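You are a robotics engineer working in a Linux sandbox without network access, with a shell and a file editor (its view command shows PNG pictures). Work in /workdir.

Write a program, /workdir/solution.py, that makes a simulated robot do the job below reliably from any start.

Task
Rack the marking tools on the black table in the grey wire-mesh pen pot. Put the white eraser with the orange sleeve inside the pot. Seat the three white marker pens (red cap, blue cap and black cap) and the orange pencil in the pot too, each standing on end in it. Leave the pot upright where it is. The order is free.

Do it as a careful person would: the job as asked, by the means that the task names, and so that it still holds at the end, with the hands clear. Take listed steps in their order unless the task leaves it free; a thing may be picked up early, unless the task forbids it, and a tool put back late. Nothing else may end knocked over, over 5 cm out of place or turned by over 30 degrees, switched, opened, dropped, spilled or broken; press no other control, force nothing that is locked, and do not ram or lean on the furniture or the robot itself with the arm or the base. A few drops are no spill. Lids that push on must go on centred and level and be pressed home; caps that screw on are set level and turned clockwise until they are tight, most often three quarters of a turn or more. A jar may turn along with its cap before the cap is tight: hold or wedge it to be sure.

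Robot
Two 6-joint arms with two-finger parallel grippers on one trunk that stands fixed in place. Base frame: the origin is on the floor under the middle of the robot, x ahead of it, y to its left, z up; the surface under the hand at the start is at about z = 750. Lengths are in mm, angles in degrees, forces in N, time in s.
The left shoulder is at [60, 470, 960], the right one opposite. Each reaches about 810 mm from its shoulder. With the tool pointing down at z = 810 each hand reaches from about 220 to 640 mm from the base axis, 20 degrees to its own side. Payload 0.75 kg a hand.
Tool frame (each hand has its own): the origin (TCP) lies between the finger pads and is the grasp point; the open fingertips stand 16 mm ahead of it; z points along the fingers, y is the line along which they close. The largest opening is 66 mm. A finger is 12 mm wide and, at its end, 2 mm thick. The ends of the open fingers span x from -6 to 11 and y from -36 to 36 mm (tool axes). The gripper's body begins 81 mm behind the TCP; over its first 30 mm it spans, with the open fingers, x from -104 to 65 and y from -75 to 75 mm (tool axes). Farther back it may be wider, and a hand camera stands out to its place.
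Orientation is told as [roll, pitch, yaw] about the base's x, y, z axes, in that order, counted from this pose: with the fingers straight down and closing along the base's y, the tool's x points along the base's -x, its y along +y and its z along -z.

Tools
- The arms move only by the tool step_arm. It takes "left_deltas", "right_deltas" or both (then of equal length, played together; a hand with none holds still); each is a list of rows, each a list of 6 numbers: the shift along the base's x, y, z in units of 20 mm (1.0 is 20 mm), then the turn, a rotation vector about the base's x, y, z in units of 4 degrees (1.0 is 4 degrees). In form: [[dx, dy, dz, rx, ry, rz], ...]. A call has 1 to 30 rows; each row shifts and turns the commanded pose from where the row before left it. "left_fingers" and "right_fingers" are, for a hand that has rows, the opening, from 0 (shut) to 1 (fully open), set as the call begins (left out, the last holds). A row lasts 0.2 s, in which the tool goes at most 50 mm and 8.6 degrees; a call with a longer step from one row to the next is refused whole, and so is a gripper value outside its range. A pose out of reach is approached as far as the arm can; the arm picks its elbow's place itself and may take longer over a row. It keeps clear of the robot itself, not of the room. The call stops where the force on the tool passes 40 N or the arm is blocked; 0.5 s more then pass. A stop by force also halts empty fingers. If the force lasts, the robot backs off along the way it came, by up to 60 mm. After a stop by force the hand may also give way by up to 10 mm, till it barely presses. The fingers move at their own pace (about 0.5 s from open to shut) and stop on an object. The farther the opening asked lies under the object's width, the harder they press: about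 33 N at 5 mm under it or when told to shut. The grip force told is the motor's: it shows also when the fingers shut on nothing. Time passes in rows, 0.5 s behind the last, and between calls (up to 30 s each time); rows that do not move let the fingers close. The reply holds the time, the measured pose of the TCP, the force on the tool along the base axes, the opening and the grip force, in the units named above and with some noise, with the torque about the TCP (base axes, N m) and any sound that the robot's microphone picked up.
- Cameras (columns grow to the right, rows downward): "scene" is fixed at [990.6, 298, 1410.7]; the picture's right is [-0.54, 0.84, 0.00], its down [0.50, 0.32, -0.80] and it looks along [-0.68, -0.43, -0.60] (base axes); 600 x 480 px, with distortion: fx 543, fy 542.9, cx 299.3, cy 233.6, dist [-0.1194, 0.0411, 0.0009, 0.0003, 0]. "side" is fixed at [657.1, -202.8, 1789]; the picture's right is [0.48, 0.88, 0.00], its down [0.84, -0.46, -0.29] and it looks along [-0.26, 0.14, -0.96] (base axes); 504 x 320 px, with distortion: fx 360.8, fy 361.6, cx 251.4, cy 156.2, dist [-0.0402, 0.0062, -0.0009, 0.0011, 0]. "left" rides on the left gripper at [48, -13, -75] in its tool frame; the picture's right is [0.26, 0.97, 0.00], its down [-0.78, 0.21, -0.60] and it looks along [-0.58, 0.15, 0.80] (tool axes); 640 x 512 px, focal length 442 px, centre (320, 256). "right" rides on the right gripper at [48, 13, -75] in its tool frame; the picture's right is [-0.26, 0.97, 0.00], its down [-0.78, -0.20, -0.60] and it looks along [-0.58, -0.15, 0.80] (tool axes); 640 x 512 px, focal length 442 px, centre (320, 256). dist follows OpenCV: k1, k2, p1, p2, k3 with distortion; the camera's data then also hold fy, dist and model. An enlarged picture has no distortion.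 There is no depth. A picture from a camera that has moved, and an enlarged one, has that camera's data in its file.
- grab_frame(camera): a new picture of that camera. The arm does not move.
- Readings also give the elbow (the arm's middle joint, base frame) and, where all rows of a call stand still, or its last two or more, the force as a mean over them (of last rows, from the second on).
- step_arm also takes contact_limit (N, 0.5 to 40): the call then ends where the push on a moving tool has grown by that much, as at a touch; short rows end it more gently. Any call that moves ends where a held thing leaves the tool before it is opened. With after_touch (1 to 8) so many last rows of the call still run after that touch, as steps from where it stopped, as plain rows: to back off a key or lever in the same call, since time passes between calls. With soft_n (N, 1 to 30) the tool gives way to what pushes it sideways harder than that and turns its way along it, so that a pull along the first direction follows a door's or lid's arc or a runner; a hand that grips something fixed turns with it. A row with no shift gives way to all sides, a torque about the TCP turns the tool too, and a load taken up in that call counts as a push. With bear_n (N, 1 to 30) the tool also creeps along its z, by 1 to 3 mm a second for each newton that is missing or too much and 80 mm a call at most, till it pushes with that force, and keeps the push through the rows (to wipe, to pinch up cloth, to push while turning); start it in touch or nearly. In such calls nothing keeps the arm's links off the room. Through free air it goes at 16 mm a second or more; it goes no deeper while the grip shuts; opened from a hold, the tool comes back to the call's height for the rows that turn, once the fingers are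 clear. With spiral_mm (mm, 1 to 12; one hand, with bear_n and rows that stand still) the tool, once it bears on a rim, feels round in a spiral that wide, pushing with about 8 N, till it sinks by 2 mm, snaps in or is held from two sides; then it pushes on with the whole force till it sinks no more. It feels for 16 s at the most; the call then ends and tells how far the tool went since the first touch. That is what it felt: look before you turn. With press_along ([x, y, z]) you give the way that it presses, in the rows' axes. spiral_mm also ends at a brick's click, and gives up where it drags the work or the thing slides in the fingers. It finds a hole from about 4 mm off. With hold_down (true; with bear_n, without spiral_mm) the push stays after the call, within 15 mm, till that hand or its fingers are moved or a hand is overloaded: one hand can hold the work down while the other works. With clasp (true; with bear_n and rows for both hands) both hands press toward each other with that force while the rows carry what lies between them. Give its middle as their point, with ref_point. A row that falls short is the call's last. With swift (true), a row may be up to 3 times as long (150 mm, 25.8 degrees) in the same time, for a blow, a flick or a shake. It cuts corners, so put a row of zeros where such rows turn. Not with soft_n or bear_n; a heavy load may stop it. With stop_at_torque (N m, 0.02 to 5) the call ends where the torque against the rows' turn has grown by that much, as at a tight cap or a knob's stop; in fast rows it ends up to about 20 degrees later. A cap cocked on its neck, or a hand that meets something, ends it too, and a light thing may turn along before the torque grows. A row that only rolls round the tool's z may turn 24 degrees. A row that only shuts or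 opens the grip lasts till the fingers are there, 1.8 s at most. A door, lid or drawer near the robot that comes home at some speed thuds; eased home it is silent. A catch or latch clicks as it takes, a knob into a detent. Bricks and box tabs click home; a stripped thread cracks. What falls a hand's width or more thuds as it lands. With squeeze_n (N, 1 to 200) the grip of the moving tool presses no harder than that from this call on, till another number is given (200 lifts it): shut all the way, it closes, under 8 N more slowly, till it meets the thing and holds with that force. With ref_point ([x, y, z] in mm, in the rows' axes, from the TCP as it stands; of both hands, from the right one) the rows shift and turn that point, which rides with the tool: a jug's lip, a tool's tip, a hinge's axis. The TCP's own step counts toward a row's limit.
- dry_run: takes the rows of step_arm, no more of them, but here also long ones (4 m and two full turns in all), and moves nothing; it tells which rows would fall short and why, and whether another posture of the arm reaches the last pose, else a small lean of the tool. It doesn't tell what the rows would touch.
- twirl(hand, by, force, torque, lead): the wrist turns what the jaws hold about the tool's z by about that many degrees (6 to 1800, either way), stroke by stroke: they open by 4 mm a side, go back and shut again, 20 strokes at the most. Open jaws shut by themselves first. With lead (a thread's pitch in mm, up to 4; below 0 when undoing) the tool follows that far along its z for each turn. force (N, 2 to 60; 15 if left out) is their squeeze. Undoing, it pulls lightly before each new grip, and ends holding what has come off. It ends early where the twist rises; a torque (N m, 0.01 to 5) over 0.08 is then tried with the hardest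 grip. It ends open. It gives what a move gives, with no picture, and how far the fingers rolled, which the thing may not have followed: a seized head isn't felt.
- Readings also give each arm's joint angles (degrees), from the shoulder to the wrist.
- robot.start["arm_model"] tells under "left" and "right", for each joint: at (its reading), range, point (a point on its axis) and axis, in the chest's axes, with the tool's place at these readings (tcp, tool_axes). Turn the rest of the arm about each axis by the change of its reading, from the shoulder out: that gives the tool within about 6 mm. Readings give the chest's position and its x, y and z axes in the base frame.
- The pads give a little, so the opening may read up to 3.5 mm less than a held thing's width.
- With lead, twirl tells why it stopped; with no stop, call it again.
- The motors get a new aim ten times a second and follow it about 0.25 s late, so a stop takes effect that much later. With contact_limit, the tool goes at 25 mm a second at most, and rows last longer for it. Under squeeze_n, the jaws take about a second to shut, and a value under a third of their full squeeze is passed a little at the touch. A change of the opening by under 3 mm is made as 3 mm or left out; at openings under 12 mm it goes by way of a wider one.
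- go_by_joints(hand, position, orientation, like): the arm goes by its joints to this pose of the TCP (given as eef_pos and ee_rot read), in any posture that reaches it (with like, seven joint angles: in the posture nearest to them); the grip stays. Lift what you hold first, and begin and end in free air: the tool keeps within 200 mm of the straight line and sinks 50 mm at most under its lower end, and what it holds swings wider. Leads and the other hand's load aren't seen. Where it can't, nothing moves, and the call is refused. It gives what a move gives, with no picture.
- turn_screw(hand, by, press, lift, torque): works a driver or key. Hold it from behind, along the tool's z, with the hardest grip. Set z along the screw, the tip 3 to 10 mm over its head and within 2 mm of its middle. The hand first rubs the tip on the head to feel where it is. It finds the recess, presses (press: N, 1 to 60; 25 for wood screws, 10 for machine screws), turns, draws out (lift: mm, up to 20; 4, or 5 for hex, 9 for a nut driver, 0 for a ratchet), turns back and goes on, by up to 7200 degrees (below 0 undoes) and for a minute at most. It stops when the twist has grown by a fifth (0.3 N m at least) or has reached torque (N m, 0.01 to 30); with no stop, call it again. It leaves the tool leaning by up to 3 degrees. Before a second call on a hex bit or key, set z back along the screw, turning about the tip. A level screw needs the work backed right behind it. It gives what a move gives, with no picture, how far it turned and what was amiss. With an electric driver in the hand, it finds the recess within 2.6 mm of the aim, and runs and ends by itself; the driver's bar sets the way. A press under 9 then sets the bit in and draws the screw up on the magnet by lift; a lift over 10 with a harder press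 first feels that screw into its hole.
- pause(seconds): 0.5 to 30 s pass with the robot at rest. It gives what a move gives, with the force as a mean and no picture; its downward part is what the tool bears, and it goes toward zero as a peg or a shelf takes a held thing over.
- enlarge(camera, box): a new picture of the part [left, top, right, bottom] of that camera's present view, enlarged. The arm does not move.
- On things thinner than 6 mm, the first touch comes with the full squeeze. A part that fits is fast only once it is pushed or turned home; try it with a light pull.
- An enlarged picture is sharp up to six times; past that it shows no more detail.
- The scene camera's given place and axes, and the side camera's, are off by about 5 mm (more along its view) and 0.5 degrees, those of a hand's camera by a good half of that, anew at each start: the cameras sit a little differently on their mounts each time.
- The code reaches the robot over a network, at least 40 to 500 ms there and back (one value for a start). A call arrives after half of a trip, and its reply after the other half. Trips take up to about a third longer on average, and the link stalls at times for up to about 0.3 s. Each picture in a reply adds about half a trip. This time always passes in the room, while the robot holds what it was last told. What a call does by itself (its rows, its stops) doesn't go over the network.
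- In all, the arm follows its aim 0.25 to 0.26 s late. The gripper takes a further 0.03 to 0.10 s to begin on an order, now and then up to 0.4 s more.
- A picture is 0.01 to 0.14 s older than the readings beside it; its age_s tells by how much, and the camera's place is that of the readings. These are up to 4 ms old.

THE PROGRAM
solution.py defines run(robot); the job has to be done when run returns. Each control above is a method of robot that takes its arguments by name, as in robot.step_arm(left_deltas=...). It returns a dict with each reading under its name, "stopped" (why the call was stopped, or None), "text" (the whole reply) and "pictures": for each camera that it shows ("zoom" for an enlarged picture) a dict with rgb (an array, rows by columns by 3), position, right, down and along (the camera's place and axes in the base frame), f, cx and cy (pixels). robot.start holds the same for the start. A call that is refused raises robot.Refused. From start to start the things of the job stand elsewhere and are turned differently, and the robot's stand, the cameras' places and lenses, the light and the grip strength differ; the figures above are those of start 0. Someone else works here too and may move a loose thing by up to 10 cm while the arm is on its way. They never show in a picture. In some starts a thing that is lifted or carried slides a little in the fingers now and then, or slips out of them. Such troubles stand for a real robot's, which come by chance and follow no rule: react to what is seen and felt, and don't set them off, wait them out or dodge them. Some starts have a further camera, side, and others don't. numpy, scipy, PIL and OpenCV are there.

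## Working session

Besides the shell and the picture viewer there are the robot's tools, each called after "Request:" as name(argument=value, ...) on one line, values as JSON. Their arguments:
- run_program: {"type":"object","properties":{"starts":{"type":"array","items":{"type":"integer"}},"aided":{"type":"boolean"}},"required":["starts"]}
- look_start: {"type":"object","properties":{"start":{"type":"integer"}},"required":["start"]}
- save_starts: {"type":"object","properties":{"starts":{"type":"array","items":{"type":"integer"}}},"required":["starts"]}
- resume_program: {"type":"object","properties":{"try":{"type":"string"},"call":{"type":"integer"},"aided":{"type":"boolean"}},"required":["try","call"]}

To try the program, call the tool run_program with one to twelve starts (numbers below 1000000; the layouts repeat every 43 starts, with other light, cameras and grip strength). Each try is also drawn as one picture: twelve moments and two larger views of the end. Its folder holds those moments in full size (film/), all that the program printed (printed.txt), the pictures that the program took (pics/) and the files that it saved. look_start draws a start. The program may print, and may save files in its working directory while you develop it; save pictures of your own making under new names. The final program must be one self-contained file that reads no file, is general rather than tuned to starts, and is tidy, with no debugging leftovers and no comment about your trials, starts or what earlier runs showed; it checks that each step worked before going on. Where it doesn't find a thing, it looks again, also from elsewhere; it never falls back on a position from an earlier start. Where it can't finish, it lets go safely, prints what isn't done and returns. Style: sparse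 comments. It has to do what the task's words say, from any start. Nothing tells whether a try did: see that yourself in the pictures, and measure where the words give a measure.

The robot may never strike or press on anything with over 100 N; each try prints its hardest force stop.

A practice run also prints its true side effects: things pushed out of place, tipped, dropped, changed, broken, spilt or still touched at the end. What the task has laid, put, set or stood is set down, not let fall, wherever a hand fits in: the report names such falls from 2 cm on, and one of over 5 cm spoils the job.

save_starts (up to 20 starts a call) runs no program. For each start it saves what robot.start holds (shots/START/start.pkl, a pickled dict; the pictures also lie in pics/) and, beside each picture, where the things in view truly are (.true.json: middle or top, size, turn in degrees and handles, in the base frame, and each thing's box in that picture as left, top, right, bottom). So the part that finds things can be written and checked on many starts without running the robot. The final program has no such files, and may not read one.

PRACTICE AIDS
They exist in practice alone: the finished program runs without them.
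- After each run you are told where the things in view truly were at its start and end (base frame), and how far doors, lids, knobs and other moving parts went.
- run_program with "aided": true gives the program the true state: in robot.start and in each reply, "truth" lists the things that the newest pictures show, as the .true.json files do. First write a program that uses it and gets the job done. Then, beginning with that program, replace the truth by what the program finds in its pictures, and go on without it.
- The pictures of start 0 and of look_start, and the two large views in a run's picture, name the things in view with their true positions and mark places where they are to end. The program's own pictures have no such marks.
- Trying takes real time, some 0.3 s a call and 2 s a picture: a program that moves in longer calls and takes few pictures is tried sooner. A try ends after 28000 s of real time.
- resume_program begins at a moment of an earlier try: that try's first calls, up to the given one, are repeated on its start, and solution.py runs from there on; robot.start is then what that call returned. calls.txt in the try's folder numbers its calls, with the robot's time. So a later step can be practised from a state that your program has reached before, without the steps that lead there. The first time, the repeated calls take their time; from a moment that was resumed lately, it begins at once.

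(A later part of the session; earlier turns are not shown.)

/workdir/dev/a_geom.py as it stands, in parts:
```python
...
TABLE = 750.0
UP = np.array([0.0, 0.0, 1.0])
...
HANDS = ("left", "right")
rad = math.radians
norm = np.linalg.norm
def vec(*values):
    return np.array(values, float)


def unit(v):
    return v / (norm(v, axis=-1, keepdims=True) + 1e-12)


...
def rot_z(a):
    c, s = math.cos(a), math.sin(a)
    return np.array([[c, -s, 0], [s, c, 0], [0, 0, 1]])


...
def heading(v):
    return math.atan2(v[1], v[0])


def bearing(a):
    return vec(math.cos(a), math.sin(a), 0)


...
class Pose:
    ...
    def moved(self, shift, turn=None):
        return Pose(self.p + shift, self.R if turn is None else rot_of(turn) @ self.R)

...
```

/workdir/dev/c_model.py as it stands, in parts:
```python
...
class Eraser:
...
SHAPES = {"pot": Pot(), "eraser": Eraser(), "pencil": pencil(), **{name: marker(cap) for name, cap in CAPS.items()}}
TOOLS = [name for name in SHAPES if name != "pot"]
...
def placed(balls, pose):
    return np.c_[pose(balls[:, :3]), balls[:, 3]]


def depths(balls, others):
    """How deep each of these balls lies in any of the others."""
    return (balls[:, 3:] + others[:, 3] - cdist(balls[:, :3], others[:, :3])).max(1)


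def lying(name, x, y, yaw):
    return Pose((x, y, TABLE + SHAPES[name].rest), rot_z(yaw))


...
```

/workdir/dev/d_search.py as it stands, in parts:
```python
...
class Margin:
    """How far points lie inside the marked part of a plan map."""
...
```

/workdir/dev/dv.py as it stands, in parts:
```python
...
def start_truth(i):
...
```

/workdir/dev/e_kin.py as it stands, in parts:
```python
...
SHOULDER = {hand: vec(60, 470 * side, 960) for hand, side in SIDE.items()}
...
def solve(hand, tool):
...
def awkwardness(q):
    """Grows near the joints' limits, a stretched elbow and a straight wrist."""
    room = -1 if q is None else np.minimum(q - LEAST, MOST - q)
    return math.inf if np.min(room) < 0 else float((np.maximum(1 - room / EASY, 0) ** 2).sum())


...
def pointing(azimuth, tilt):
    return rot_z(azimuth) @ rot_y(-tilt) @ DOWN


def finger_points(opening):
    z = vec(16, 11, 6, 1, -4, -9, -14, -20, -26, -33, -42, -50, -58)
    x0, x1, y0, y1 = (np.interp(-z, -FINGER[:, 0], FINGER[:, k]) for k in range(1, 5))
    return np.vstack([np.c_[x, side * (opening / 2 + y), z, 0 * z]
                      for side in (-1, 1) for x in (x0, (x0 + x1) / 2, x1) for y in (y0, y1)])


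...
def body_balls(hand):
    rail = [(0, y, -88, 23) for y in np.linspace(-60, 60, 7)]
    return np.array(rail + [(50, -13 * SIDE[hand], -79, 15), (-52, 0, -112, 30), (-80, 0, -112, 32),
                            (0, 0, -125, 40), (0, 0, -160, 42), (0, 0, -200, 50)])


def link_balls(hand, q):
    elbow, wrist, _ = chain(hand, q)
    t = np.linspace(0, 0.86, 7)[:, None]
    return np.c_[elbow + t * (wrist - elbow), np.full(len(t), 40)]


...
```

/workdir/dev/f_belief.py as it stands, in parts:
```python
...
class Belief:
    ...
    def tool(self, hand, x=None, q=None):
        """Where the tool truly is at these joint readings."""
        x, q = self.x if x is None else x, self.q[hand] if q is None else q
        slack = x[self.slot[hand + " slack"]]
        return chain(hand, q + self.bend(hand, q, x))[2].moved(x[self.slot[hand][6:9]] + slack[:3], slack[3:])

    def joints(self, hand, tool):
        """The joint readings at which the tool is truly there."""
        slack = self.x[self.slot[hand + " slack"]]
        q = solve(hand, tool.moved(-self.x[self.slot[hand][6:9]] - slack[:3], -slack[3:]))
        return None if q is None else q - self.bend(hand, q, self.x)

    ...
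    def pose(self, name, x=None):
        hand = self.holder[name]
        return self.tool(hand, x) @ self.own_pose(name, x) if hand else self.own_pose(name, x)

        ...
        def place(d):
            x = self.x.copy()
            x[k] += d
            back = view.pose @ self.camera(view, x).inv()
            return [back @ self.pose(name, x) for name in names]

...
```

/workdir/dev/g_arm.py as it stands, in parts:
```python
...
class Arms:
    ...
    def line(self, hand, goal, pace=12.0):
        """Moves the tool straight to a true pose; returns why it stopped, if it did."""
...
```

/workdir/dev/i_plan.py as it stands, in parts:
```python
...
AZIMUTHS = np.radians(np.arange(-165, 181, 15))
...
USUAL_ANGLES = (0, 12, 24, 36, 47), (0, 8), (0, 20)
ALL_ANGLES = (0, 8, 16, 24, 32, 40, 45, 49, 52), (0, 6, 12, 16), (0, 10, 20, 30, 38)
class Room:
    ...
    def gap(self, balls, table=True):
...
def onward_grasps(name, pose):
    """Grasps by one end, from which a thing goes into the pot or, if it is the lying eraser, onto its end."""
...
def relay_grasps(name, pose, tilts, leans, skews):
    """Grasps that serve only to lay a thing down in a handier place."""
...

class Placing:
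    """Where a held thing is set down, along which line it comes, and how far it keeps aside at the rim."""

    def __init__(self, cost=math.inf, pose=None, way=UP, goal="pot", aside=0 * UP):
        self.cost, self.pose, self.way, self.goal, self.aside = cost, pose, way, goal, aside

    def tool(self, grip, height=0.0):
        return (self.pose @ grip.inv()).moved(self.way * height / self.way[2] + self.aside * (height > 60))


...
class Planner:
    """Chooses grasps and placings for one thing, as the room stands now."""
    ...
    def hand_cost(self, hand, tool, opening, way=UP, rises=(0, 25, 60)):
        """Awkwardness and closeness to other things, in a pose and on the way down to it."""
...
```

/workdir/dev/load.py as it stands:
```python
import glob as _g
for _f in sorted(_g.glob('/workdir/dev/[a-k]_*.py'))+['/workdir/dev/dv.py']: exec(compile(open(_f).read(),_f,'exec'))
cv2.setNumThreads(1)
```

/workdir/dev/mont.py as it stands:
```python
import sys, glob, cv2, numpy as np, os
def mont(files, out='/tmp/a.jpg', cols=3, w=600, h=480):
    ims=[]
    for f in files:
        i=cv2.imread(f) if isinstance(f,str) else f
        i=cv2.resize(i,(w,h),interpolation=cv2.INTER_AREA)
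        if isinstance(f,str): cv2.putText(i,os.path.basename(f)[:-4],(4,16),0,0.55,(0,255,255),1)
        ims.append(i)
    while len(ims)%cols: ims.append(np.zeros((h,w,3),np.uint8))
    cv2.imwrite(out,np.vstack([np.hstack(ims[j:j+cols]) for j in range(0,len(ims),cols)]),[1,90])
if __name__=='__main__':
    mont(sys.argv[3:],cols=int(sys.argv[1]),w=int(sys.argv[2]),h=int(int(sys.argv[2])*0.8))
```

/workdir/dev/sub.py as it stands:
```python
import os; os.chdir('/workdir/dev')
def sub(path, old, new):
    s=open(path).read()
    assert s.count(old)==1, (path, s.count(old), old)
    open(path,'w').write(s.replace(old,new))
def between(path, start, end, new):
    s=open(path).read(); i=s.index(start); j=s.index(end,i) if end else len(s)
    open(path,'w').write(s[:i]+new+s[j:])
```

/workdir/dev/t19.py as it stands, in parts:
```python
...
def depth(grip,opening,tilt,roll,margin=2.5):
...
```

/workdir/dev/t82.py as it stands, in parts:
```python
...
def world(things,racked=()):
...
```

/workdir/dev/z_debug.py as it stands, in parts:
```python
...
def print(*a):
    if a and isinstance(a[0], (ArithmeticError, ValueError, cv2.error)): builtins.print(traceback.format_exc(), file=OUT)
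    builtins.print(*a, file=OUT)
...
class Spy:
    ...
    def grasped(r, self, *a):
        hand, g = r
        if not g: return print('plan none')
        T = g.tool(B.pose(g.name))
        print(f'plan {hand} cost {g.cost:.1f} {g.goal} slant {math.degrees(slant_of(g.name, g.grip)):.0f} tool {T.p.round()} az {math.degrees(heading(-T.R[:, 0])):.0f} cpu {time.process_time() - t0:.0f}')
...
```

```bash
cd /workdir && ls shots/3 shots/3/pics; cat shots/3/pics/*scene*.true.json | tr -d ' \n' | head -c 1500; echo; cat dev/dv.py | head -60
```

```text
shots/3:
pics
start.pkl

shots/3/pics:
000_left.json
000_left.png
000_left.true.json
000_right.json
000_right.png
000_right.true.json
000_scene.json
000_scene.png
000_scene.true.json
000_side.json
000_side.png
000_side.true.json
{"time_s":0.0,"things":[{"name":"eraser","centre":[532.0,120.0,756.0],"size":[62.0,22.0,12.0],"yaw":-24.0,"tilt":0,"foot_top_z":[750.0,762.0],"box":[389,313,403,338]},{"name":"penpot","centre":[569.0,245.0,799.0],"size":[80.0,80.0,98.0],"yaw":-97.0,"tilt":0,"foot_top_z":[750.0,848.0],"box":[431,280,477,334]},{"name":"markerpen","centre":[452.0,356.0,759.0],"size":[135.0,20.0,18.0],"yaw":-86.0,"tilt":0,"foot_top_z":[750.0,768.0],"box":[434,259,476,283]},{"name":"markerpen","centre":[243.0,350.0,759.0],"size":[135.0,20.0,18.0],"yaw":81.0,"tilt":0,"foot_top_z":[750.0,768.0],"box":[385,216,429,230]},{"name":"markerpen","centre":[434.0,87.0,759.0],"size":[135.0,20.0,18.0],"yaw":-85.0,"tilt":0,"foot_top_z":[750.0,768.0],"box":[338,286,387,313]},{"name":"orangepencil","centre":[350.0,197.0,753.0],"size":[128.0,8.0,7.0],"yaw":-41.0,"tilt":0,"foot_top_z":[750.0,757.0],"box":[378,247,387,281]},{"name":"narrowclothoffcut","centre":[665.0,-329.0,751.0],"corners":[[734.0,-295.0,762.0],[595.0,-275.0,751.0],[625.0,-357.0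,750.0],[732.0,-349.0,750.0]],"top_z":762.0,"own_corners":[[595.0,-275.0,751.0],[649.0,-378.0,752.0],[732.0,-349.0,750.0],[734.0,-295.0,762.0]],"lies_open":1.0,"box":[200,417,251,479]},{"name":"curlofravelledyarn","centre":[702.0,-303.0,755.0],"corners":[[720.0,-305.0,760.0],[707.0,-292.0,754.0],[690.0,-300.0,751.0],[694.0,-314.0,754.0]],"top_z":760.0,"own_corners":[[703.0,-291.0,753.0],[689.0,-304.0,751.0],[698.0,-314.0,755.0],[720.0,-305.0,760.0]],"lies_open":1.0,"box":[24
import pickle, json, glob, os, sys, time
np.set_printoptions(precision=1, suppress=True, linewidth=200)
def truth_things(tr, view=None):
    out=[]
    for t in tr:
        n={'pen pot':'pot','eraser':'eraser','orange pencil':'pencil','marker pen':'marker'}.get(t['name'])
        if n: out.append((n,t))
    return out
def start_truth(i):
    s=pickle.load(open(f'/workdir/shots/{i}/start.pkl','rb'))
    v=View(s['pictures']['scene'],'scene'); res={}
    for n,t in truth_things(json.load(open(f'/workdir/shots/{i}/pics/000_scene.true.json'))['things']):
        x,y,_=t['centre']; yaw=rad(t['yaw'])
        if n=='marker':
            P=lying('red marker',x,y,yaw); P=P.moved(P.R[:,1]*-0.0)
            c=np.median(sample(v.rgb,v.pixels(P([[a,b,0] for a in range(30,60,4) for b in (-3,0,3)]))),0)
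            res.setdefault('m',[]).append((c,P))
        else: res[n]=lying(n,x,y,yaw)
    m=res.pop('m'); m.sort(key=lambda a:a[0][0]-a[0][2])
    for n,(c,P) in zip(['blue marker','black marker','red marker'],m): res[n]=P
    return s,res
def draw(view, items, gain=1.0):
    im=np.clip(view.rgb[...,::-1]*gain,0,255).astype(np.uint8).copy()
    im[view.clear<0.5]=im[view.clear<0.5]//2+np.array([40,0,0],np.uint8)
    for it in items:
        name,pose=it[:2]; col=it[2] if len(it)>2 else (0,255,0)
        t=Trace(view,name,pose)
        for u in t.uv[t.weight>0]:
            if np.all(np.abs(u)<3000): cv2.circle(im,(int(round(u[0]*4)),int(round(u[1]*4))),4,col,-1,cv2.LINE_AA,2)
    return im
from mont import mont
def tool_pose(o,h): return Pose(o[h+'_eef_pos'], Rotation.from_euler('xyz',o[h+'_ee_rot'],degrees=True).as_matrix()@DOWN)
def deg6(d): return np.r_[d[:3],np.degrees(d[3:])]
def unplain(o):
    if isinstance(o,tuple) and o and o[0]=='pose': return Pose(o[1],o[2])
    if isinstance(o,dict): return {k:unplain(v) for k,v in o.items()}
    return o
class Dummy: pass
_logs={}
def replay(run, call):
    """Eyes (with belief as before that picture) and the view taken at that call."""
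    d=f'/workdir/runs/{run}'
    if run not in _logs: _logs[run]=pickle.load(open(d+'/log.pkl','rb'))
    e=[e for e in _logs[run] if e['pic'][0]==call][0]
    files=sorted((f for f in glob.glob(d+'/pics/*.png') if not os.path.basename(f).startswith('000_')),key=lambda f:int(os.path.basename(f).split('_')[0]))
    pic=dict(e['pic'][2]); pic['rgb']=cv2.imread(files[e['npic']-1])[...,::-1]
    B=Belief()
    for k,v in unplain(e['belief']).items(): setattr(B,k,copy.deepcopy(v))
    E=Eyes.__new__(Eyes); E.belief=B; E.arms=Dummy(); E.arms.opening=e['opening']; E.racked=list(e['racked']); E.facing=dict(e['facing']); E.ruled_out={n:[] for n in SHAPES}; E.fixed={}; E.sightings={n:[] for n in SHAPES}; E.backgrounds={}; E.discovered={}
    v=View(pic,e['camera']); v.file=files[e['npic']-1]; v.truth=e['truth']; v.call=call
    E.furnish(v)
    if e['camera'] in HANDS: hide_fingers(v,B.tool(e['camera']),e['opening'][e['camera']])
    return E,v
import copy
def calls_of(run):
    if run not in _logs: _logs[run]=pickle.load(open(f'/workdir/runs/{run}/log.pkl','rb'))
    return [(e['pic'][0],e['camera']) for e in _logs[run]]
def show(run, calls, cols=3, w=520, gain=1.0):
    ims=[]
    for c in calls:
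```

```bash
cd /workdir/dev && cat > t84.py <<'EOF'
__name__='x'
exec(open('t82.py').read())
L={}
for i in range(42):
    s,res=start_truth(i)
    L[i]={n:(p.p[0],p.p[1],math.degrees(heading(p.R[:,0]))) for n,p in res.items()}
pickle.dump(L,open('layouts.pkl','wb'))
A=np.array([[*v[:2]] for l in L.values() for n,v in l.items() if n!='pot']); P=np.array([l['pot'][:2] for l in L.values()])
print(A.min(0),A.max(0),P.min(0),P.max(0))
im=np.full((1000,900,3),255,np.uint8)
px=lambda p:(int(450-p[1]),int(900-p[0]))
for i,l in L.items():
    for n,(x,y,a) in l.items():
        if n=='pot': cv2.circle(im,px((x,y)),6,(0,0,0),2)
        else:
            h=SHAPES[n].length/2*bearing(rad(a))[:2]
            cv2.line(im,px((x,y)-h),px((x,y)+h),(0,140,255) if n=='eraser' else (200,200,200),3 if n=='eraser' else 1)
cv2.imwrite('/tmp/a.png',im[150:800])
d=[min(norm(np.array(v[:2])-l['pot'][:2]) for n,v in l.items() if n!='pot') for l in L.values()]
print(np.round(sorted(d)))
EOF
python3 t84.py
```

```text
[ 221. -428.] [712. 408.] [ 398. -192.] [630. 266.]
[ 85.  86.  89.  89.  91. 101. 108. 109. 109. 111. 118. 118. 120. 121. 124. 127. 128. 129. 130. 130. 130. 132. 133. 135. 136. 137. 141. 141. 141. 148. 148. 149. 154. 154. 157. 158. 168. 170. 173.
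 175. 180. 187.]
```

View /tmp/a.png

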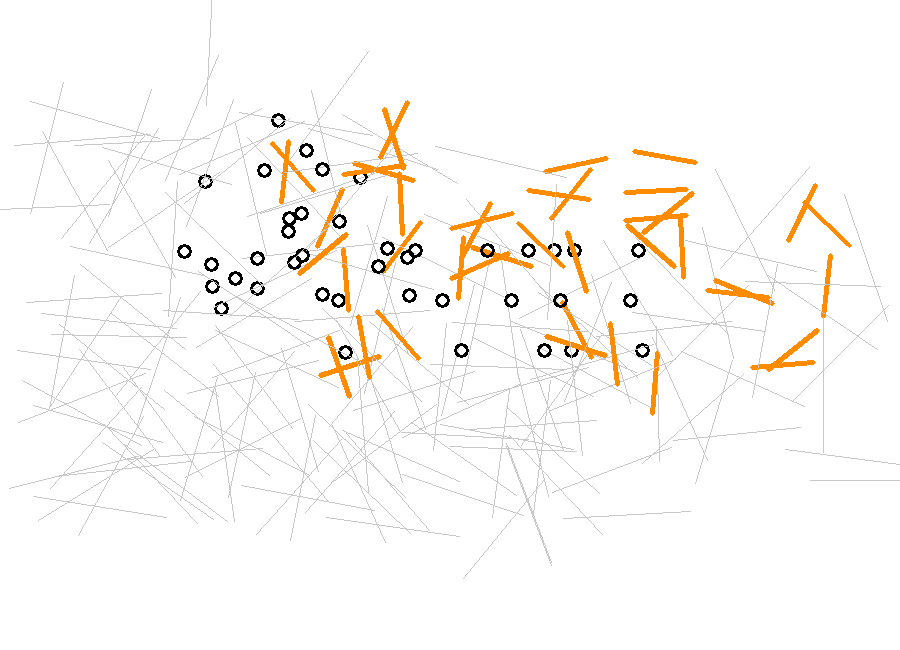

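```bash
cd /workdir/dev && cat > t85.py <<'EOF'
__name__='x'
exec(open('t82.py').read())
L=pickle.load(open('layouts.pkl','rb'))
def feas(things,name):
    E=world(things); P=Planner(E,name,[],False); pose=E.belief.pose(name)
    for level,gs in enumerate((lambda:onward_grasps(name,pose),lambda:relay_grasps(name,pose,*USUAL_ANGLES),lambda:relay_grasps(name,pose,*ALL_ANGLES))):
        c=[g.cost+P.hand_cost(h,g.tool(pose),g.opening) for g in gs() if g.cost<math.inf for h in HANDS]
        c=[v for v in c if v<math.inf]
        if c and (min(c)<5 or level==2): return level,len(c),round(min(c),1)
    return 9,0,math.inf
mode,seed=sys.argv[1],int(sys.argv[2])
if mode=='base':
    for i,l in L.items():
        for n in TOOLS:
            r=feas(l,n)
            if r[0]>1 or r[2]>3.5: print(i,n,np.round(l[n]),np.round(l['pot'][:2]),r,flush=True)
else:
    rng=np.random.default_rng(seed); t=time.time(); out=[]
    while time.time()-t<480:
        i=int(rng.integers(42)); l=dict(L[i]); n=rng.choice(list(SHAPES)); n=str(n)
        d=rng.uniform(30,100)*bearing(rng.uniform(0,6.28)); x,y,a=l[n]; l[n]=(x+d[0],y+d[1],a+rng.uniform(-20,20))
        if not(215<l[n][0]<715): continue
        B={m:placed(SHAPES[m].balls,lying(m,*v[:2],rad(v[2]))) for m,v in l.items()}
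        B['pot']=np.array([[*l['pot'][:2],756,41]])
        if depths(B[n],np.vstack([b for m,b in B.items() if m!=n])).max()>-10: continue
        # within plain reach of one arm
        if min(norm(np.array(l[n][:2])-s[:2]) for s in SHOULDER.values())>690: continue
        for m in ([n] if n!='pot' else [m for m in TOOLS if norm(np.array(l[m][:2])-l['pot'][:2])<170]):
            r=feas(l,m); out.append((i,n,m,l,r))
    pickle.dump(out,open(f'cov{seed}.pkl','wb'))
    print(len(out),'none:',sum(o[4][0]==9 for o in out))
    for i,n,m,l,r in out:
        if r[0]==9: print(i,n,m,np.round(l[m]),np.round(l['pot'][:2]))
EOF
(python3 t85.py base 0 > /tmp/base.txt 2>&1 &) ; python3 t85.py rand 1; cat /tmp/base.txt
```

```text
5025 none: 15
34 pot eraser [580.  76.  99.] [504. 119.]
40 eraser eraser [580. -75. 141.] [500. -37.]
3 eraser eraser [562. 178. -25.] [569. 245.]
20 pot red marker [712. 240. 177.] [661. 179.]
34 pot eraser [580.  76.  99.] [524. 165.]
33 pot eraser [620.  56. 154.] [545. 151.]
13 pot eraser [583. 157.  41.] [514. 188.]
35 pot eraser [ 611.   56. -162.] [530.  88.]
13 pot eraser [583. 157.  41.] [506. 194.]
34 pot eraser [580.  76.  99.] [551. 171.]
12 pot eraser [546.  49.   2.] [449.  52.]
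33 pot eraser [620.  56. 154.] [565. 141.]
0 eraser eraser [606. -67.  84.] [ 500. -124.]
3 pot eraser [532. 120. -24.] [534. 188.]
40 eraser eraser [611. -64. 130.] [500. -37.]
34 eraser [580.  76.  99.] [495. 148.] (9, 0, inf)
```

```bash
cd /workdir/dev && grep -n "FINGER" -A8 b_view.py | head -40; grep -n "class Margin" -A22 d_search.py; grep -n "def clutter_of" -A28 d_search.py; cat z_debug.py
```

```text
259:class Margin:
260-    """How far points lie inside the marked part of a plan map."""
261-
262-    def __init__(self, marked):
263-        self.depth = CELL * np.minimum(cv2.distanceTransform(marked.astype(np.uint8), cv2.DIST_L2, 3), 99)
264-
265-    def __call__(self, points):
266-        return sample(self.depth, (points[..., :2] - AREA_MIDDLE + AREA_HALF) / CELL)
249:def clutter_of(view, things):
250-    """Plan maps of where the table is bare, and of where something bright lies that is none of these things."""
251-    rgb, seen, points = plan_view(view, AREA_MIDDLE, AREA_HALF, TABLE + 4)
252-    level = np.log(cv2.GaussianBlur(rgb, (0, 0), 1.0).mean(2) + 15)
253-    usual = np.median(level[seen & (np.abs(points - (430, 0)) < (150, 400)).all(2)])
254-    ground = np.minimum(cv2.morphologyEx(level, cv2.MORPH_OPEN, np.ones((31, 31), np.uint8)), usual + 0.35)
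255-    bright = (level - ground > 0.6) & plan_view(view.without(things), AREA_MIDDLE, AREA_HALF, TABLE + 4)[1]
256-    return seen & ~bright, cv2.morphologyEx(bright.astype(np.uint8), cv2.MORPH_OPEN, np.ones((3, 3))) > 0
257-
258-
259-class Margin:
260-    """How far points lie inside the marked part of a plan map."""
261-
262-    def __init__(self, marked):
263-        self.depth = CELL * np.minimum(cv2.distanceTransform(marked.astype(np.uint8), cv2.DIST_L2, 3), 99)
264-
265-    def __call__(self, points):
266-        return sample(self.depth, (points[..., :2] - AREA_MIDDLE + AREA_HALF) / CELL)


import sys, pickle, copy, time, traceback
np.set_printoptions(precision=1, suppress=True, linewidth=220, legacy='1.25')
import builtins, io
OUT = io.StringIO()
def print(*a):
    if a and isinstance(a[0], (ArithmeticError, ValueError, cv2.error)): builtins.print(traceback.format_exc(), file=OUT)
    builtins.print(*a, file=OUT)
KIND = {'pot': 'pen pot', 'eraser': 'eraser', 'pencil': 'orange pencil'}
class Spy:
    def __init__(s, robot):
        s.robot, s.start, s.Refused = robot, robot.start, robot.Refused
        s.n, s.t, s.truth, s.pic, s.log, s.npic = 0, 0, robot.start.get('truth', []), None, [], 0
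    def __getattr__(s, name):
        def call(**k):
            o = getattr(s.robot, name)(**k); s.n += 1; s.t = o.get('t', s.t); s.truth = o.get('truth', s.truth)
            if o.get('pictures'):
                (c, p), = list(o['pictures'].items())[:1]; s.npic += 1; s.pic = (s.n, c, {a: b for a, b in p.items() if a != 'rgb'})
            if o.get('stopped'): print(f'[{s.n}] STOP', o['stopped'])
            extra = [l for l in o['text'].split('\n') if any(w in l.lower() for w in ('sound', 'thud', 'click', 'heard', 'slid', 'left the', 'reach'))]
            if extra: print(f'[{s.n}] TEXT', extra)
            if 'left_eef_pos' in o: s.last = o
            return o
        return call
def true_of(spy, name, pose):
    c = [t for t in spy.truth if t['name'] == KIND.get(name, 'marker pen')]
    mid = pose.p + (49 * UP if name == 'pot' else 0)
    return min(c, key=lambda t: norm(t['centre'] - mid)) if c else None
def tell(spy, belief, name, P=None):
    P = P or belief.pose(name); t = true_of(spy, name, P)
    if t is None: return f'{name[:3]}@{P.p.round()}' + (f' lean {math.degrees(math.acos(min(1, abs(P.R[2, 0])))):.0f}' if abs(P.R[2, 0]) > .1 else '')
    e = P.p + (49 * UP if name == 'pot' else 0) - t['centre']
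    s = f'{name[:3]}{e}'
    if name != 'pot' and (t.get('tilt') or abs(P.R[2, 0]) > .1):
        a = P.R[:, 0] * np.sign(P.R[2, 0]); s += f' az{math.degrees(heading(a)):.0f} el{math.degrees(math.asin(min(1, a[2]))):.0f} (T yaw{t.get("yaw"):.0f} tilt{t.get("tilt")} z{t.get("foot_top_z")[0]:.0f})'
    return s
def plain(o):
    if isinstance(o, Pose): return ('pose', o.p.copy(), o.R.copy())
    if isinstance(o, dict): return {k: plain(v) for k, v in o.items()}
    return copy.deepcopy(o)
def run(robot):
    spy = Spy(robot); G = globals()
    if 'prepare' in G: prepare(spy)
    job = Job(spy); B = job.belief
    def hook(obj, name, after=None, before=None):
        f = obj[name] if isinstance(obj, dict) else getattr(obj, name)
        def g(*a, **k):
            if before: before(*a, **k)
            r = f(*a, **k)
            if after: after(r, *a, **k)
            return r
        if isinstance(obj, dict): obj[name] = g
        else: setattr(obj, name, g)
    def snap(r, camera, *a, **k):
        if r is not None:
            r.call = spy.pic[0]
            spy.log.append(dict(pic=spy.pic, npic=spy.npic, camera=camera, belief=plain({k: getattr(B, k) for k in ('x', 'P', 'base', 'holder', 'q', 'mount')}),
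                                opening=dict(job.arms.opening), truth=spy.truth, racked=list(job.racked), facing=dict(job.eyes.facing)))
    hook(job.eyes, 'view', snap)
    def seen(r, view, *a, **k):
        if a and a[0] and (a[0] == ["eraser"] or "eraser" not in a[0]) and sys._getframe(2).f_code.co_name == "observe": return
        print(f'[{view.call}] t={spy.t:.0f} {view.camera}:', '; '.join(tell(spy, B, n) + f' m{Trace(view, n, B.pose(n)).match():.2f}' for n in sorted(r)))
    hook(job.eyes, 'observe', seen)
    hook(job.eyes, 'discover', lambda r, views, names, *a: print(f'[{views[0].call}] discover', '; '.join(tell(spy, B, n) if n in B.base else n + ' NOT FOUND' for n in names)))
    def pursued(r, views, name, guesses, *a, **k):
        print(f'[{views[0].call}] pursue n={len(guesses)} score {r[0]:.2f}', tell(spy, B, name, r[1]), 'moved', (r[1].p - guesses[0].p), f'{math.degrees(norm(turn_between(r[1].R[:, 0], guesses[0].R[:, 0]))):.0f}deg',
              ' '.join(f'{v.camera[:2]}:{Trace(v, name, r[1]).match():.2f}/{Trace(v, name, r[1]).in_sight():.1f}' for v in views))
    hook(G, 'pursue', pursued)
    hook(job.arms, 'go', lambda r, hand, goal, *a, **k: print(f'[{spy.n}] go {goal.p.round()} miss {r:.1f} off {B.tool(hand).p - goal.p} w {job.arms.opening[hand]} F {spy.last.get(hand + "_ft_force")}'))
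    hook(job.arms, 'touch_down', lambda r, hand, goal: print(f'[{spy.n}] touch {B.tool(hand).p[2] - goal.p[2]:.1f} Fz {job.arms.borne[hand]}'))
    hook(job.arms, 'grip', lambda r, hand, w: print(f'[{spy.n}] grip {w:.0f} -> {r} tool {B.tool(hand).p} lowest {placed(finger_points(r), B.tool(hand))[:, 2].min():.1f}'))
    hook(job, 'travel', lambda r, hand, goal, *a, **k: print(f'[{spy.n}] travel {hand} {np.degrees(goal).round()} err {np.degrees(np.abs(B.q[hand] - goal)).max():.1f}'))
    hook(job, 'advance', before=lambda name, *a: print('=====', name))
    hook(job, 'recover', before=lambda: print('!!!!! RECOVER', spy.n))
    def grasped(r, self, *a):
        hand, g = r
        if not g: return print('plan none')
        T = g.tool(B.pose(g.name))
        print(f'plan {hand} cost {g.cost:.1f} {g.goal} slant {math.degrees(slant_of(g.name, g.grip)):.0f} tool {T.p.round()} az {math.degrees(heading(-T.R[:, 0])):.0f} cpu {time.process_time() - t0:.0f}')
    hook(Planner, 'grasp', grasped)
    def lowering(hand, name, P, top):
        f, t = ends(name, P.pose); o = B.pose('pot').p + 4 * UP if P.goal == 'pot' else 0
        print(f'lower {P.goal} cost {P.cost:.1f} foot {f - o} top {t - o} az {math.degrees(heading(P.tool(B.own_pose(name)).R[:, 2])):.0f}')
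    hook(job, 'lower', before=lowering)
    def reviewed(r, hand, *a):
        tp = true_of(spy, 'pot', B.pose('pot'))
        for t in spy.truth if tp else ():
            d = np.array(t['centre'], float) - tp['centre']
            if norm(d[:2]) < 60: print('   TRUE', t['name'], d if t is not tp else t['centre'], 'yaw', t['yaw'], 'tilt', t['tilt'], t['foot_top_z'])
    hook(job, 'rack', reviewed); hook(job.eyes, 'strays', lambda r, v: print('strays', r))
    moves = []
    hook(job.arms, 'send', lambda r, hand, tools, *a, **k: moves.append((spy.n, hand, [solve(hand, t) for t in tools], B.q[hand].copy(), r, job.held(hand), spy.last.get(hand + '_ft_force'))))
    hook(job.arms, 'jump', lambda r, hand, q: (moves.append((spy.n, hand, [q], B.q[hand].copy(), 'jump', None, None)), print(f'[{spy.n}] jump', hand)))
    hook(job.eyes, 'lay', lambda r, name, pose, *a: print('lay', name, pose.p))
    if 'extra' in G: extra(job, spy, hook)
    t0 = time.process_time()
    try: job.run()
    except Exception: print(traceback.format_exc())
    print('cpu', round(time.process_time() - t0), 'calls', spy.n, 'pictures', len(spy.log), 'attempts', job.attempts)
    for h in HANDS: k = B.x[B.slot[h]]; print(h, np.degrees(k[:6]), k[6:9], k[15:18], 'sd', np.sqrt(np.diag(B.P))[B.slot[h]][15:18])
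    for c in job.eyes.fixed: k = B.x[B.slot[c]]; print(c, k[:3], np.degrees(k[3:]))
    open('dbg.txt', 'w').write(OUT.getvalue())
    builtins.print(' | '.join(l[:70] for l in OUT.getvalue().split('\n') if l.startswith(('the ', 'there ', 'something', 'Not ', 'The ', 'Traceback', 'cpu')) or 'TEXT' in l)[-700:])
    pickle.dump(spy.log, open('log.pkl', 'wb')); pickle.dump(moves, open('moves.pkl', 'wb'))
```

```bash
cd /workdir/dev && grep -n "^FINGER" -A6 *.py | head -12; cat > t86.py <<'EOF'
__name__='x'
exec(open('t82.py').read())
L=pickle.load(open('layouts.pkl','rb'))

def handiness(self, pose):
    """The cost of the easiest grasp on a thing that lay there, a little turned either way."""
    costs = []
    for turn in (-20, 0, 20):
        turned = pose.moved(0 * UP, rad(turn) * UP)
        grasps = onward_grasps(self.name, turned) + relay_grasps(self.name, turned, *USUAL_ANGLES)
        best = 8
        for g in sorted(grasps, key=lambda g: g.cost):
            if g.cost < best:
                best = min(best, *(g.cost + self.hand_cost(hand, g.tool(turned), g.opening) for hand in HANDS))
        costs.append(best)
    return np.mean(costs)

def pushes(self, way, distance):
    pose = self.belief.pose(self.name)
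    balls, top = placed(SHAPES[self.name].balls, pose), 2 * (pose.p[2] - TABLE)
    out = []
    for azimuth, tilt, roll in itertools.product(AZIMUTHS, (0, 12, 22, 32, 42), range(0, 360, 30)):
        R = pointing(azimuth, rad(tilt)) @ rot_z(rad(roll))
        tips = finger_points(0)[:, :3] @ R.T
        lowest = tips[np.argmin(tips[:, 2])]
        low = tips[tips[:, 2] < lowest[2] + top] - lowest
        lead = low[np.argmax(low @ way)]
        ...
if __name__=='x':
    E=world(L[34]); P=Planner(E,'eraser',[],False); pose=E.belief.pose('eraser')
    t=time.time()
    for a in range(0,360,30):
        print(a,[ (round(handiness(P,pose.moved(d*bearing(rad(a)))),1), round(P.room.gap(placed(Eraser.balls,pose.moved(d*bearing(rad(a)))),table=False))) for d in (30,55,80,110)],round(time.time()-t))
EOF
python3 t86.py
```

```text
c_model.py:260:FINGER = np.array([(16, -3, 8, 0, 2), (-30, -20, 18.5, 4.6, 24), (-38, -23, 20.5, 5.4, 26),
c_model.py-261-                   (-42, -25, 27, 5.8, 27), (-50, -26, 31, 6.6, 27.5), (-56, -22, 29, 7.2, 27.5)])
c_model.py-262-
c_model.py-263-
c_model.py-264-def finger_corners(section, side, opening):
c_model.py-265-    z, x0, x1, y0, y1 = section
c_model.py-266-    return [(x, side * (opening / 2 + y), z) for x in (x0, x1) for y in (y0, y1)]
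0 [(np.float64(8.0), 68), (np.float64(4.6), 91), (np.float64(4.4), 115), (np.float64(6.3), 144)] 2
30 [(np.float64(8.0), 59), (np.float64(4.6), 77), (np.float64(3.8), 97), (np.float64(3.5), 123)] 3
60 [(np.float64(8.0), 45), (np.float64(4.0), 55), (np.float64(1.0), 70), (np.float64(0.7), 89)] 5
90 [(np.float64(8.0), 30), (np.float64(4.5), 28), (np.float64(1.7), 32), (np.float64(0.1), 37)] 6
120 [(np.float64(8.0), 17), (np.float64(8.0), 0), (np.float64(8.0), -8), (np.float64(6.2), -8)] 8
150 [(np.float64(6.8), 12), (np.float64(6.8), -8), (np.float64(8.0), -7), (np.float64(8.0), -8)] 10
180 [(np.float64(6.1), 18), (np.float64(3.9), 4), (np.float64(3.2), -2), (np.float64(1.3), 4)] 12
210 [(np.float64(4.7), 32), (np.float64(3.4), 32), (np.float64(0.9), 40), (np.float64(0.3), 53)] 14
240 [(np.float64(4.5), 47), (np.float64(1.4), 59), (np.float64(0.9), 74), (np.float64(0.3), 96)] 15
270 [(np.float64(6.1), 60), (np.float64(2.4), 79), (np.float64(1.7), 100), (np.float64(1.4), 121)] 17
300 [(np.float64(6.8), 69), (np.float64(3.4), 92), (np.float64(6.5), 116), (np.float64(6.3), 146)] 18
330 [(np.float64(6.8), 71), (np.float64(4.8), 96), (np.float64(4.7), 121), (np.float64(8.0), 151)] 20
```

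```bash
cd /workdir/dev && python3 - <<'EOF'
from sub import *
sub('i_plan.py','''class Placing:
''','''def pushing_tool(name, pose, way, R):
    """Where shut fingers, turned like this, stand on the table behind a thing, and how far they overhang it."""
    points = finger_points(0)[:, :3] @ R.T
    tip = points[np.argmin(points[:, 2])]
    low = points[points[:, 2] < tip[2] + 2 * (pose.p[2] - TABLE)] - tip
    lead = low[np.argmax(low @ way)] * (1, 1, 0)
    tool, balls = Pose(vec(*pose.p[:2], TABLE) - tip - lead, R), placed(SHAPES[name].balls, pose)
    while depths(placed(finger_points(0), tool), balls).max() > -7:
        tool = tool.moved(-3 * way)
    return tool, (lead @ way - (low[low[:, 2] < 3] @ way).max()) / (pose.p[2] - TABLE)


class Placing:
''')
open('i_plan.py','a').write('''
    def hardship(self, pose):
        """The mean cost of grasping the thing if it lay like this, or a little turned."""
        costs = []
        for turned in (pose.moved(0 * UP, rad(turn) * UP) for turn in (-20, 0, 20)):
            grasps = onward_grasps(self.name, turned) + relay_grasps(self.name, turned, *USUAL_ANGLES)
            costs.append(min([8] + [grasp.cost + self.hand_cost(hand, grasp.tool(turned), grasp.opening)
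                                    for grasp in grasps if grasp.cost < 8 for hand in HANDS]))
        return np.mean(costs)

    def push(self):
        """The hand, its first pose and the shift, if any, that push a lying thing to where it can be grasped."""
        pose, shape, aims = self.belief.pose(self.name), SHAPES[self.name], []
        gap = min(self.room.gap(placed(shape.balls, pose), table=False), 12)
        for turn, side, distance in itertools.product((0, 45, 65, 90, 115, 135), (0, 180), (40, 60, 85)):
            shift = distance * bearing(heading(pose.R[:, 0]) + rad(turn + side))
            swept = np.vstack([placed(shape.balls, pose.moved(share * shift)) for share in (0.2, 0.4, 0.7, 1)])
            if self.room.gap(swept, table=False) > gap - 1 and self.bare(swept[-len(shape.balls):]).min() > 15:
                glancing = ((turn - 90) / 40) ** 2 if turn else shape.length / 60
                aims.append((self.hardship(pose.moved(shift)) + glancing + distance / 100, shift))
        best = (math.inf, None, None, None)
        for cost, shift in sorted(aims, key=lambda entry: entry[0]):
            if cost > min(best[0] - 1, 8):
                break
            for azimuth, tilt, roll in itertools.product(AZIMUTHS, (8, 20, 30, 40, 48), range(0, 360, 30)):
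                R = pointing(azimuth, rad(tilt)) @ rot_z(rad(roll))
                for hand in HANDS:
                    if awkwardness(self.belief.joints(hand, Pose(pose.p + shift / 2, R))) < 4:
                        tool, overhang = pushing_tool(self.name, pose, unit(shift), R)
                        total = cost + overhang ** 2 + self.hand_cost(hand, tool, 0) / 2
                        for share in (1.2, 0.6):
                            if total < best[0]:
                                total += self.hand_cost(hand, tool.moved(share * shift), 0) / 4
                        if total < best[0]:
                            best = (total, hand, tool, shift)
        self.total = best[0]
        return best[1:]
''')
EOF
cat > t87.py <<'EOF'
__name__='x'
exec(open('t82.py').read())
L=pickle.load(open('layouts.pkl','rb'))
cases=[(34,'eraser',L[34])]+[(i,m,l) for i,n,m,l,r in pickle.load(open('cov1.pkl','rb')) if r[0]==9]
k=int(sys.argv[1])
for i,m,l in cases[k::2]:
    E=world(l); E.bare=Margin(np.ones(E.clear.depth.shape,bool)); P=Planner(E,m,[],False); t=time.time(); h,T,s=P.push(); pose=E.belief.pose(m)
    if not h: print(i,m,np.round(l[m]),np.round(l['pot'][:2]),'NONE',round(time.time()-t)); continue
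    q=E.belief.joints(h,T)
    body=[round(P.room.gap(np.vstack([placed(body_balls(h),T.moved(a*s)),link_balls(h,E.belief.joints(h,T.moved(a*s)))]))) for a in (0,.6,1.2)]
    print(i,m,np.round(l[m]),np.round(l['pot'][:2]),h,'tool',T.p,'z',T.R[:,2],'shift',s,'turn',round(math.degrees(heading(s))-l[m][2])%180,'total',round(P.total,1),'hard',round(P.hardship(pose.moved(s)),1),'over',round(pushing_tool(m,pose,unit(s),T.R)[1],1),'body',body,np.degrees(q).round(),round(time.time()-t),flush=True)
EOF
(python3 t87.py 1 > /tmp/o1.txt 2>&1 &); python3 t87.py 0; sleep 20; cat /tmp/o1.txt
```

```text
34 eraser [580.  76.  99.] [495. 148.] NONE 29
40 eraser [580. -75. 141.] [500. -37.] right tool [ 570.4 -109.5  766.6] z [ 0.2  0.7 -0.7] shift [14.8 58.1  0. ] turn 115 total 9.1 hard 6.3 over 1.1 body [17, 17, 9] [  25.   55.   72.   67.   38. -130.] 20
20 red marker [712. 240. 177.] [661. 179.] NONE 18
33 eraser [620.  56. 154.] [545. 151.] NONE 14
35 eraser [ 611.   56. -162.] [530.  88.] NONE 11
34 eraser [580.  76.  99.] [551. 171.] left tool [543.9  92.1 766.6] z [ 0.7  0.  -0.7] shift [ 32.4 -23.5   0. ] turn 45 total 8.4 hard 6.3 over 0.3 body [17, 17, 13] [ -48.   53.   77.   71.   36. -133.] 22
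33 eraser [620.  56. 154.] [565. 141.] NONE 14
3 eraser [532. 120. -24.] [534. 188.] NONE 27
34 eraser [580.  76.  99.] [504. 119.] NONE 21
3 eraser [562. 178. -25.] [569. 245.] left tool [510.9 192.3 767.4] z [ 0.6  0.2 -0.8] shift [ 77.2 -35.6   0. ] turn 0 total 4.6 hard 2.6 over 0.3 body [24, 21, 22] [ -44.   43.   95.   63.   38. -139.] 41
34 eraser [580.  76.  99.] [524. 165.] NONE 21
13 eraser [583. 157.  41.] [514. 188.] NONE 23
13 eraser [583. 157.  41.] [506. 194.] NONE 27
12 eraser [546.  49.   2.] [449.  52.] left tool [522.3  81.2 766.6] z [ 0.2 -0.7 -0.7] shift [ 43.9 -40.9   0. ] turn 135 total 7.9 hard 5.2 over 0.4 body [17, 14, 8] [-30.  51.  82. -76.  33. 137.] 24
```

```bash
cd /workdir/dev && cat > t88.py <<'EOF'
__name__='x'
exec(open('t82.py').read())
L=pickle.load(open('layouts.pkl','rb'))
l=L[34]; E=world(l); P=Planner(E,'eraser',[],False); B=E.belief
Rs=[(a,t,r,pointing(rad(a),rad(t))@rot_z(rad(r))) for a in range(-120,91,10) for t in range(10,71,5) for r in range(0,360,15)]
fp=finger_points(0)
k=int(sys.argv[1]); h=HANDS[k]
print(h,'rows x, cols y'); ys=range(140,10,-15); print('    ',*[f'{y:>18}' for y in ys])
for x in range(625,540,-15):
    row=[]
    for y in ys:
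        best=(-99,)
        for a,t,r,R in Rs:
            pts=fp[:,:3]@R.T; tip=pts[np.argmin(pts[:,2])]
            if abs((tip@R)[2]-16)>.1: continue
            T=Pose(vec(x,y,TABLE+2)-tip,R); q=solve(h,T)
            if awkwardness(q)==math.inf: continue
            g=P.room.gap(np.vstack([placed(body_balls(h),T),link_balls(h,q)]))
            if g>best[0]: best=(g,a,t,r)
        row.append('/'.join(str(round(v)) for v in best))
    print(x,*[f'{v:>18}' for v in row],flush=True)
EOF
(python3 t88.py 1 > /tmp/o1.txt 2>&1 &); python3 t88.py 0; sleep 5; cat /tmp/o1.txt
```

```text
left rows x, cols y
                    140                125                110                 95                 80                 65                 50                 35                 20
625      39/-80/35/225      32/-80/40/225      27/-80/40/240      23/-70/35/255      21/-60/35/285      18/-70/40/270      16/-60/40/300       13/-10/50/15      12/-20/45/105
610      34/-90/40/225      23/-80/45/225      21/-80/35/240      17/-80/45/240      16/-80/40/255         13/0/40/30         19/0/50/45       23/-10/45/45       19/-20/45/60
595      26/-90/40/210      21/-90/30/225      18/-90/45/225      12/-90/50/225      12/-60/25/285         14/0/35/30         21/0/40/45       24/-10/40/30       28/-10/45/45
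580      23/-100/45/15     21/-100/40/210       6/-90/40/225       3/-90/30/240         5/10/35/45       13/-10/25/15         20/0/40/45         32/0/40/45       35/-10/40/45
565      20/-100/45/15      11/-100/50/15      7/-100/45/210        3/20/30/105        11/20/40/60        15/10/45/60        28/10/40/60         30/0/35/45       36/-10/35/45
550      19/-110/45/15      11/-110/45/15      4/-110/30/255        6/30/45/255        14/20/45/75       18/20/50/330        27/10/35/60         30/0/35/60       39/-10/30/45
right rows x, cols y
                    140                125                110                 95                 80                 65                 50                 35                 20
625                -99                -99                -99                -99                -99                -99                -99                -99                -99
610                -99                -99                -99                -99                -99                -99                -99                -99        26/40/50/30
595                -99                -99          0 eraser [606. -67.  84.] [ 500. -124.] NONE 20
40 eraser [611. -64. 130.] [500. -37.] right tool [ 605.3 -107.7  763.1] z [ 0.4  0.6 -0.7] shift [ 5.6 59.7  0. ] turn 135 total 8.1 hard 4.6 over 0.8 body [10, 10, 8] [26. 57. 69. 67. 27. 31.] 19
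   26/40/50/30        34/40/45/30        41/30/40/30
565                -99                -99                -99                -99                -99        26/50/50/30        34/50/45/30        41/50/40/30        48/50/35/30
550                -99                -99                -99                -99        20/50/50/15        28/50/45/15        36/60/40/15        44/50/35/15        48/50/35/30
```

```bash
cd /workdir/dev && cp old/v27/i_plan.py i_plan.py && python3 - <<'EOF'
from sub import *
sub('i_plan.py','''class Placing:
''','''def pushed(name, pose, offset, side, steps):
    """A lying thing is pushed squarely at offset from its middle: where it ends, and the way of the pushed spot."""
    inertia, spots = (0.4 * SHAPES[name].length) ** 2, []
    for _ in range(steps + 1):
        across = side * np.cross(UP, pose.R[:, 0])
        spots.append(pose((offset, 0, 0)) - across * (SHAPES[name].half @ np.abs(across @ pose.R)))
        step = 10 * across / (offset ** 2 + inertia)
        last, pose = pose, pose.moved(inertia * step, np.cross(offset * pose.R[:, 0], step))
    return last, np.array(spots)


def pushing_tools(spots, R):
    """The poses in which shut fingers, turned like this, follow these spots, and how steeply they overhang."""
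    points, height = finger_points(0)[:, :3] @ R.T, 2 * (spots[0, 2] - TABLE)
    tip = points[np.argmin(points[:, 2])]
    low = points[points[:, 2] < tip[2] + height] - tip
    ways = unit(np.gradient(spots, axis=0))
    leads = low[np.argmax(low @ ways.T, 0)]
    places = (spots - leads) * (1, 1, 0) + TABLE * UP - tip
    overhang = ((leads * ways).sum(1) - (low[low[:, 2] < 3] @ ways.T).max(0)).max() / height
    return [Pose(place, R) for place in (places[0] - 9 * ways[0], *places[1:])], overhang


class Placing:
''')
open('i_plan.py','a').write('''
    def hardship(self, pose):
        """The mean cost of grasping the thing if it lay like this, or a little turned."""
        costs = []
        for turned in (pose.moved(0 * UP, rad(turn) * UP) for turn in (-15, 0, 15)):
            grasps = onward_grasps(self.name, turned) + relay_grasps(self.name, turned, *USUAL_ANGLES)
            costs.append(min([8] + [grasp.cost + self.hand_cost(hand, grasp.tool(turned), grasp.opening)
                                    for grasp in grasps if grasp.cost < 8 for hand in HANDS]))
        return np.mean(costs)

    def push(self):
        """The hand and its poses, if any, that push a lying thing to where it can be grasped, and that place."""
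        pose, shape, aims = self.belief.pose(self.name), SHAPES[self.name], []
        gap = min(self.room.gap(placed(shape.balls, pose), table=False), 12)
        for offset, side in itertools.product(vec(-0.33, -0.15, 0, 0.15, 0.33) * shape.length, (1, -1)):
            for steps in (2, 4, 6, 8):
                end, spots = pushed(self.name, pose, offset, side, steps)
                balls = placed(shape.balls, end)
                if self.room.gap(balls, table=False) < gap - 1 or self.bare(balls).min() < 15:
                    break
                aims.append((self.hardship(end) + steps / 10, end, spots))
        best = (math.inf, None, None, None)
        for cost, end, spots in sorted(aims, key=lambda entry: entry[0]):
            if cost > min(best[0] - 1, 8):
                break
            for azimuth, tilt, roll in itertools.product(AZIMUTHS, (8, 20, 30, 38, 46), range(0, 360, 15)):
                R = pointing(azimuth, rad(tilt)) @ rot_z(rad(roll))
                for hand in HANDS:
                    if awkwardness(self.belief.joints(hand, Pose(spots[0], R))) < 4:
                        tools, overhang = pushing_tools(spots, R)
                        total = cost + overhang ** 2
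                        for tool in (tools[0], tools[-1], tools[len(tools) // 2]):
                            if total < best[0]:
                                total += self.hand_cost(hand, tool, 0) / 3
                        if total < best[0]:
                            best = (total, hand, tools, end)
                            self.total = total, cost, overhang
        return best[1:]
''')
EOF
cat > t87.py <<'EOF'
__name__='x'
exec(open('t82.py').read())
L=pickle.load(open('layouts.pkl','rb'))
cases=[(34,'eraser',L[34])]+[(i,m,l) for i,n,m,l,r in pickle.load(open('cov1.pkl','rb')) if r[0]==9]
k=int(sys.argv[1])
for i,m,l in cases[k::2]:
    E=world(l); E.bare=Margin(np.ones(E.clear.depth.shape,bool)); P=Planner(E,m,[],False); t=time.time(); h,Ts,end=P.push(); pose=E.belief.pose(m)
    if not h: print(i,m,np.round(l[m]),np.round(l['pot'][:2]),'NONE',round(time.time()-t),flush=True); continue
    T=Ts[0]; q=E.belief.joints(h,T)
    body=[round(P.room.gap(np.vstack([placed(body_balls(h),T),link_balls(h,E.belief.joints(h,T))]))) for T in Ts]
    print(i,m,np.round(l[m]),np.round(l['pot'][:2]),h,'tool',T.p,Ts[-1].p,'z',T.R[:,2],'end',end.p[:2],round(math.degrees(heading(end.R[:,0]))),'total',np.array(P.total),'body',body,np.degrees(q).round(),'self',round(depths(placed(finger_points(0),T),placed(SHAPES[m].balls,pose)).max(),1),round(time.time()-t),flush=True)
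EOF
(python3 t87.py 1 > /tmp/o1.txt 2>&1 &); python3 t87.py 0; sleep 30; cat /tmp/o1.txt
```

```text
34 eraser [580.  76.  99.] [495. 148.] NONE 21
40 eraser [580. -75. 141.] [500. -37.] right tool [548.4 -92.2 766.8] [595.5 -37.4 766.8] z [ 0.2  0.7 -0.7] end [610.7 -62.6] 73 total [3.  1.6 0.4] body [21, 19, 16, 15, 4, 6, 8] [  28.   53.   75.   66.   35. -128.] self -8.1 16
20 red marker [712. 240. 177.] [661. 179.] NONE 14
33 eraser [620.  56. 154.] [545. 151.] NONE 20
35 eraser [ 611.   56. -162.] [530.  88.] NONE 10
34 eraser [580.  76.  99.] [551. 171.] left tool [617.8  55.6 767. ] [568.9  51.4 767. ] z [ 0.6 -0.2 -0.8] end [557.   79.2] 54 total [4.8 2.2 1.3] body [13, 23, 21, 18, 14] [-41.  67.  43.  26.  38.   3.] self -3.5 22
33 eraser [620.  56. 154.] [565. 141.] NONE 18
3 eraser [532. 120. -24.] [534. 188.] NONE 28
34 eraser [580.  76.  99.] [504. 119.] NONE 10
3 eraser [562. 178. -25.] [569. 245.] NONE 28
34 eraser [580.  76.  99.] [524. 165.] left tool [617.8  55.6 767. ] [568.9  51.4 767. ] z [ 0.6 -0.2 -0.8] end [557.   79.2] 54 total [5.3 2.3 1.3] body [10, 13, 15, 16, 16] [-41.  67.  43.  26.  38.   3.] self -3.5 22
13 eraser [583. 157.  41.] [514. 188.] NONE 11
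13 eraser [583. 157.  41.] [506. 194.] left tool [578.5 191.8 766.8] [613.4 159.2 766.8] z [ 0.  -0.7 -0.7] end [592.4 135.8] -4 total [9.1 7.  0.4] body [9, 18, 19, 15, 10] [-15.  58.  66. -56.  58. 137.] self -6.9 18
12 eraser [546.  49.   2.] [449.  52.] left tool [528.7  85.2 763.7] [548.   21.5 763.7] z [ 0.  -0.7 -0.7] end [563.   19.9] 70 total [3.8 1.7 0.6] body [10, 10, 10, 10, 10, 8, 7] [-27.  56.  69. -60.  48. -48.] self -8.1 27
0 eraser [606. -67.  84.] [ 500. -124.] NONE 18
40 eraser [611. -64. 130.] [500. -37.] right tool [578.6 -78.7 763.7] [614.5 -41.7 763.7] z [ 0.4  0.6 -0.7] end [632.  -55.3] 84 total [5.5 3.9 0.3] body [11, 11, 15, 6, 7] [31. 55. 72. 63. 23. 53.] self -8.0 18
```

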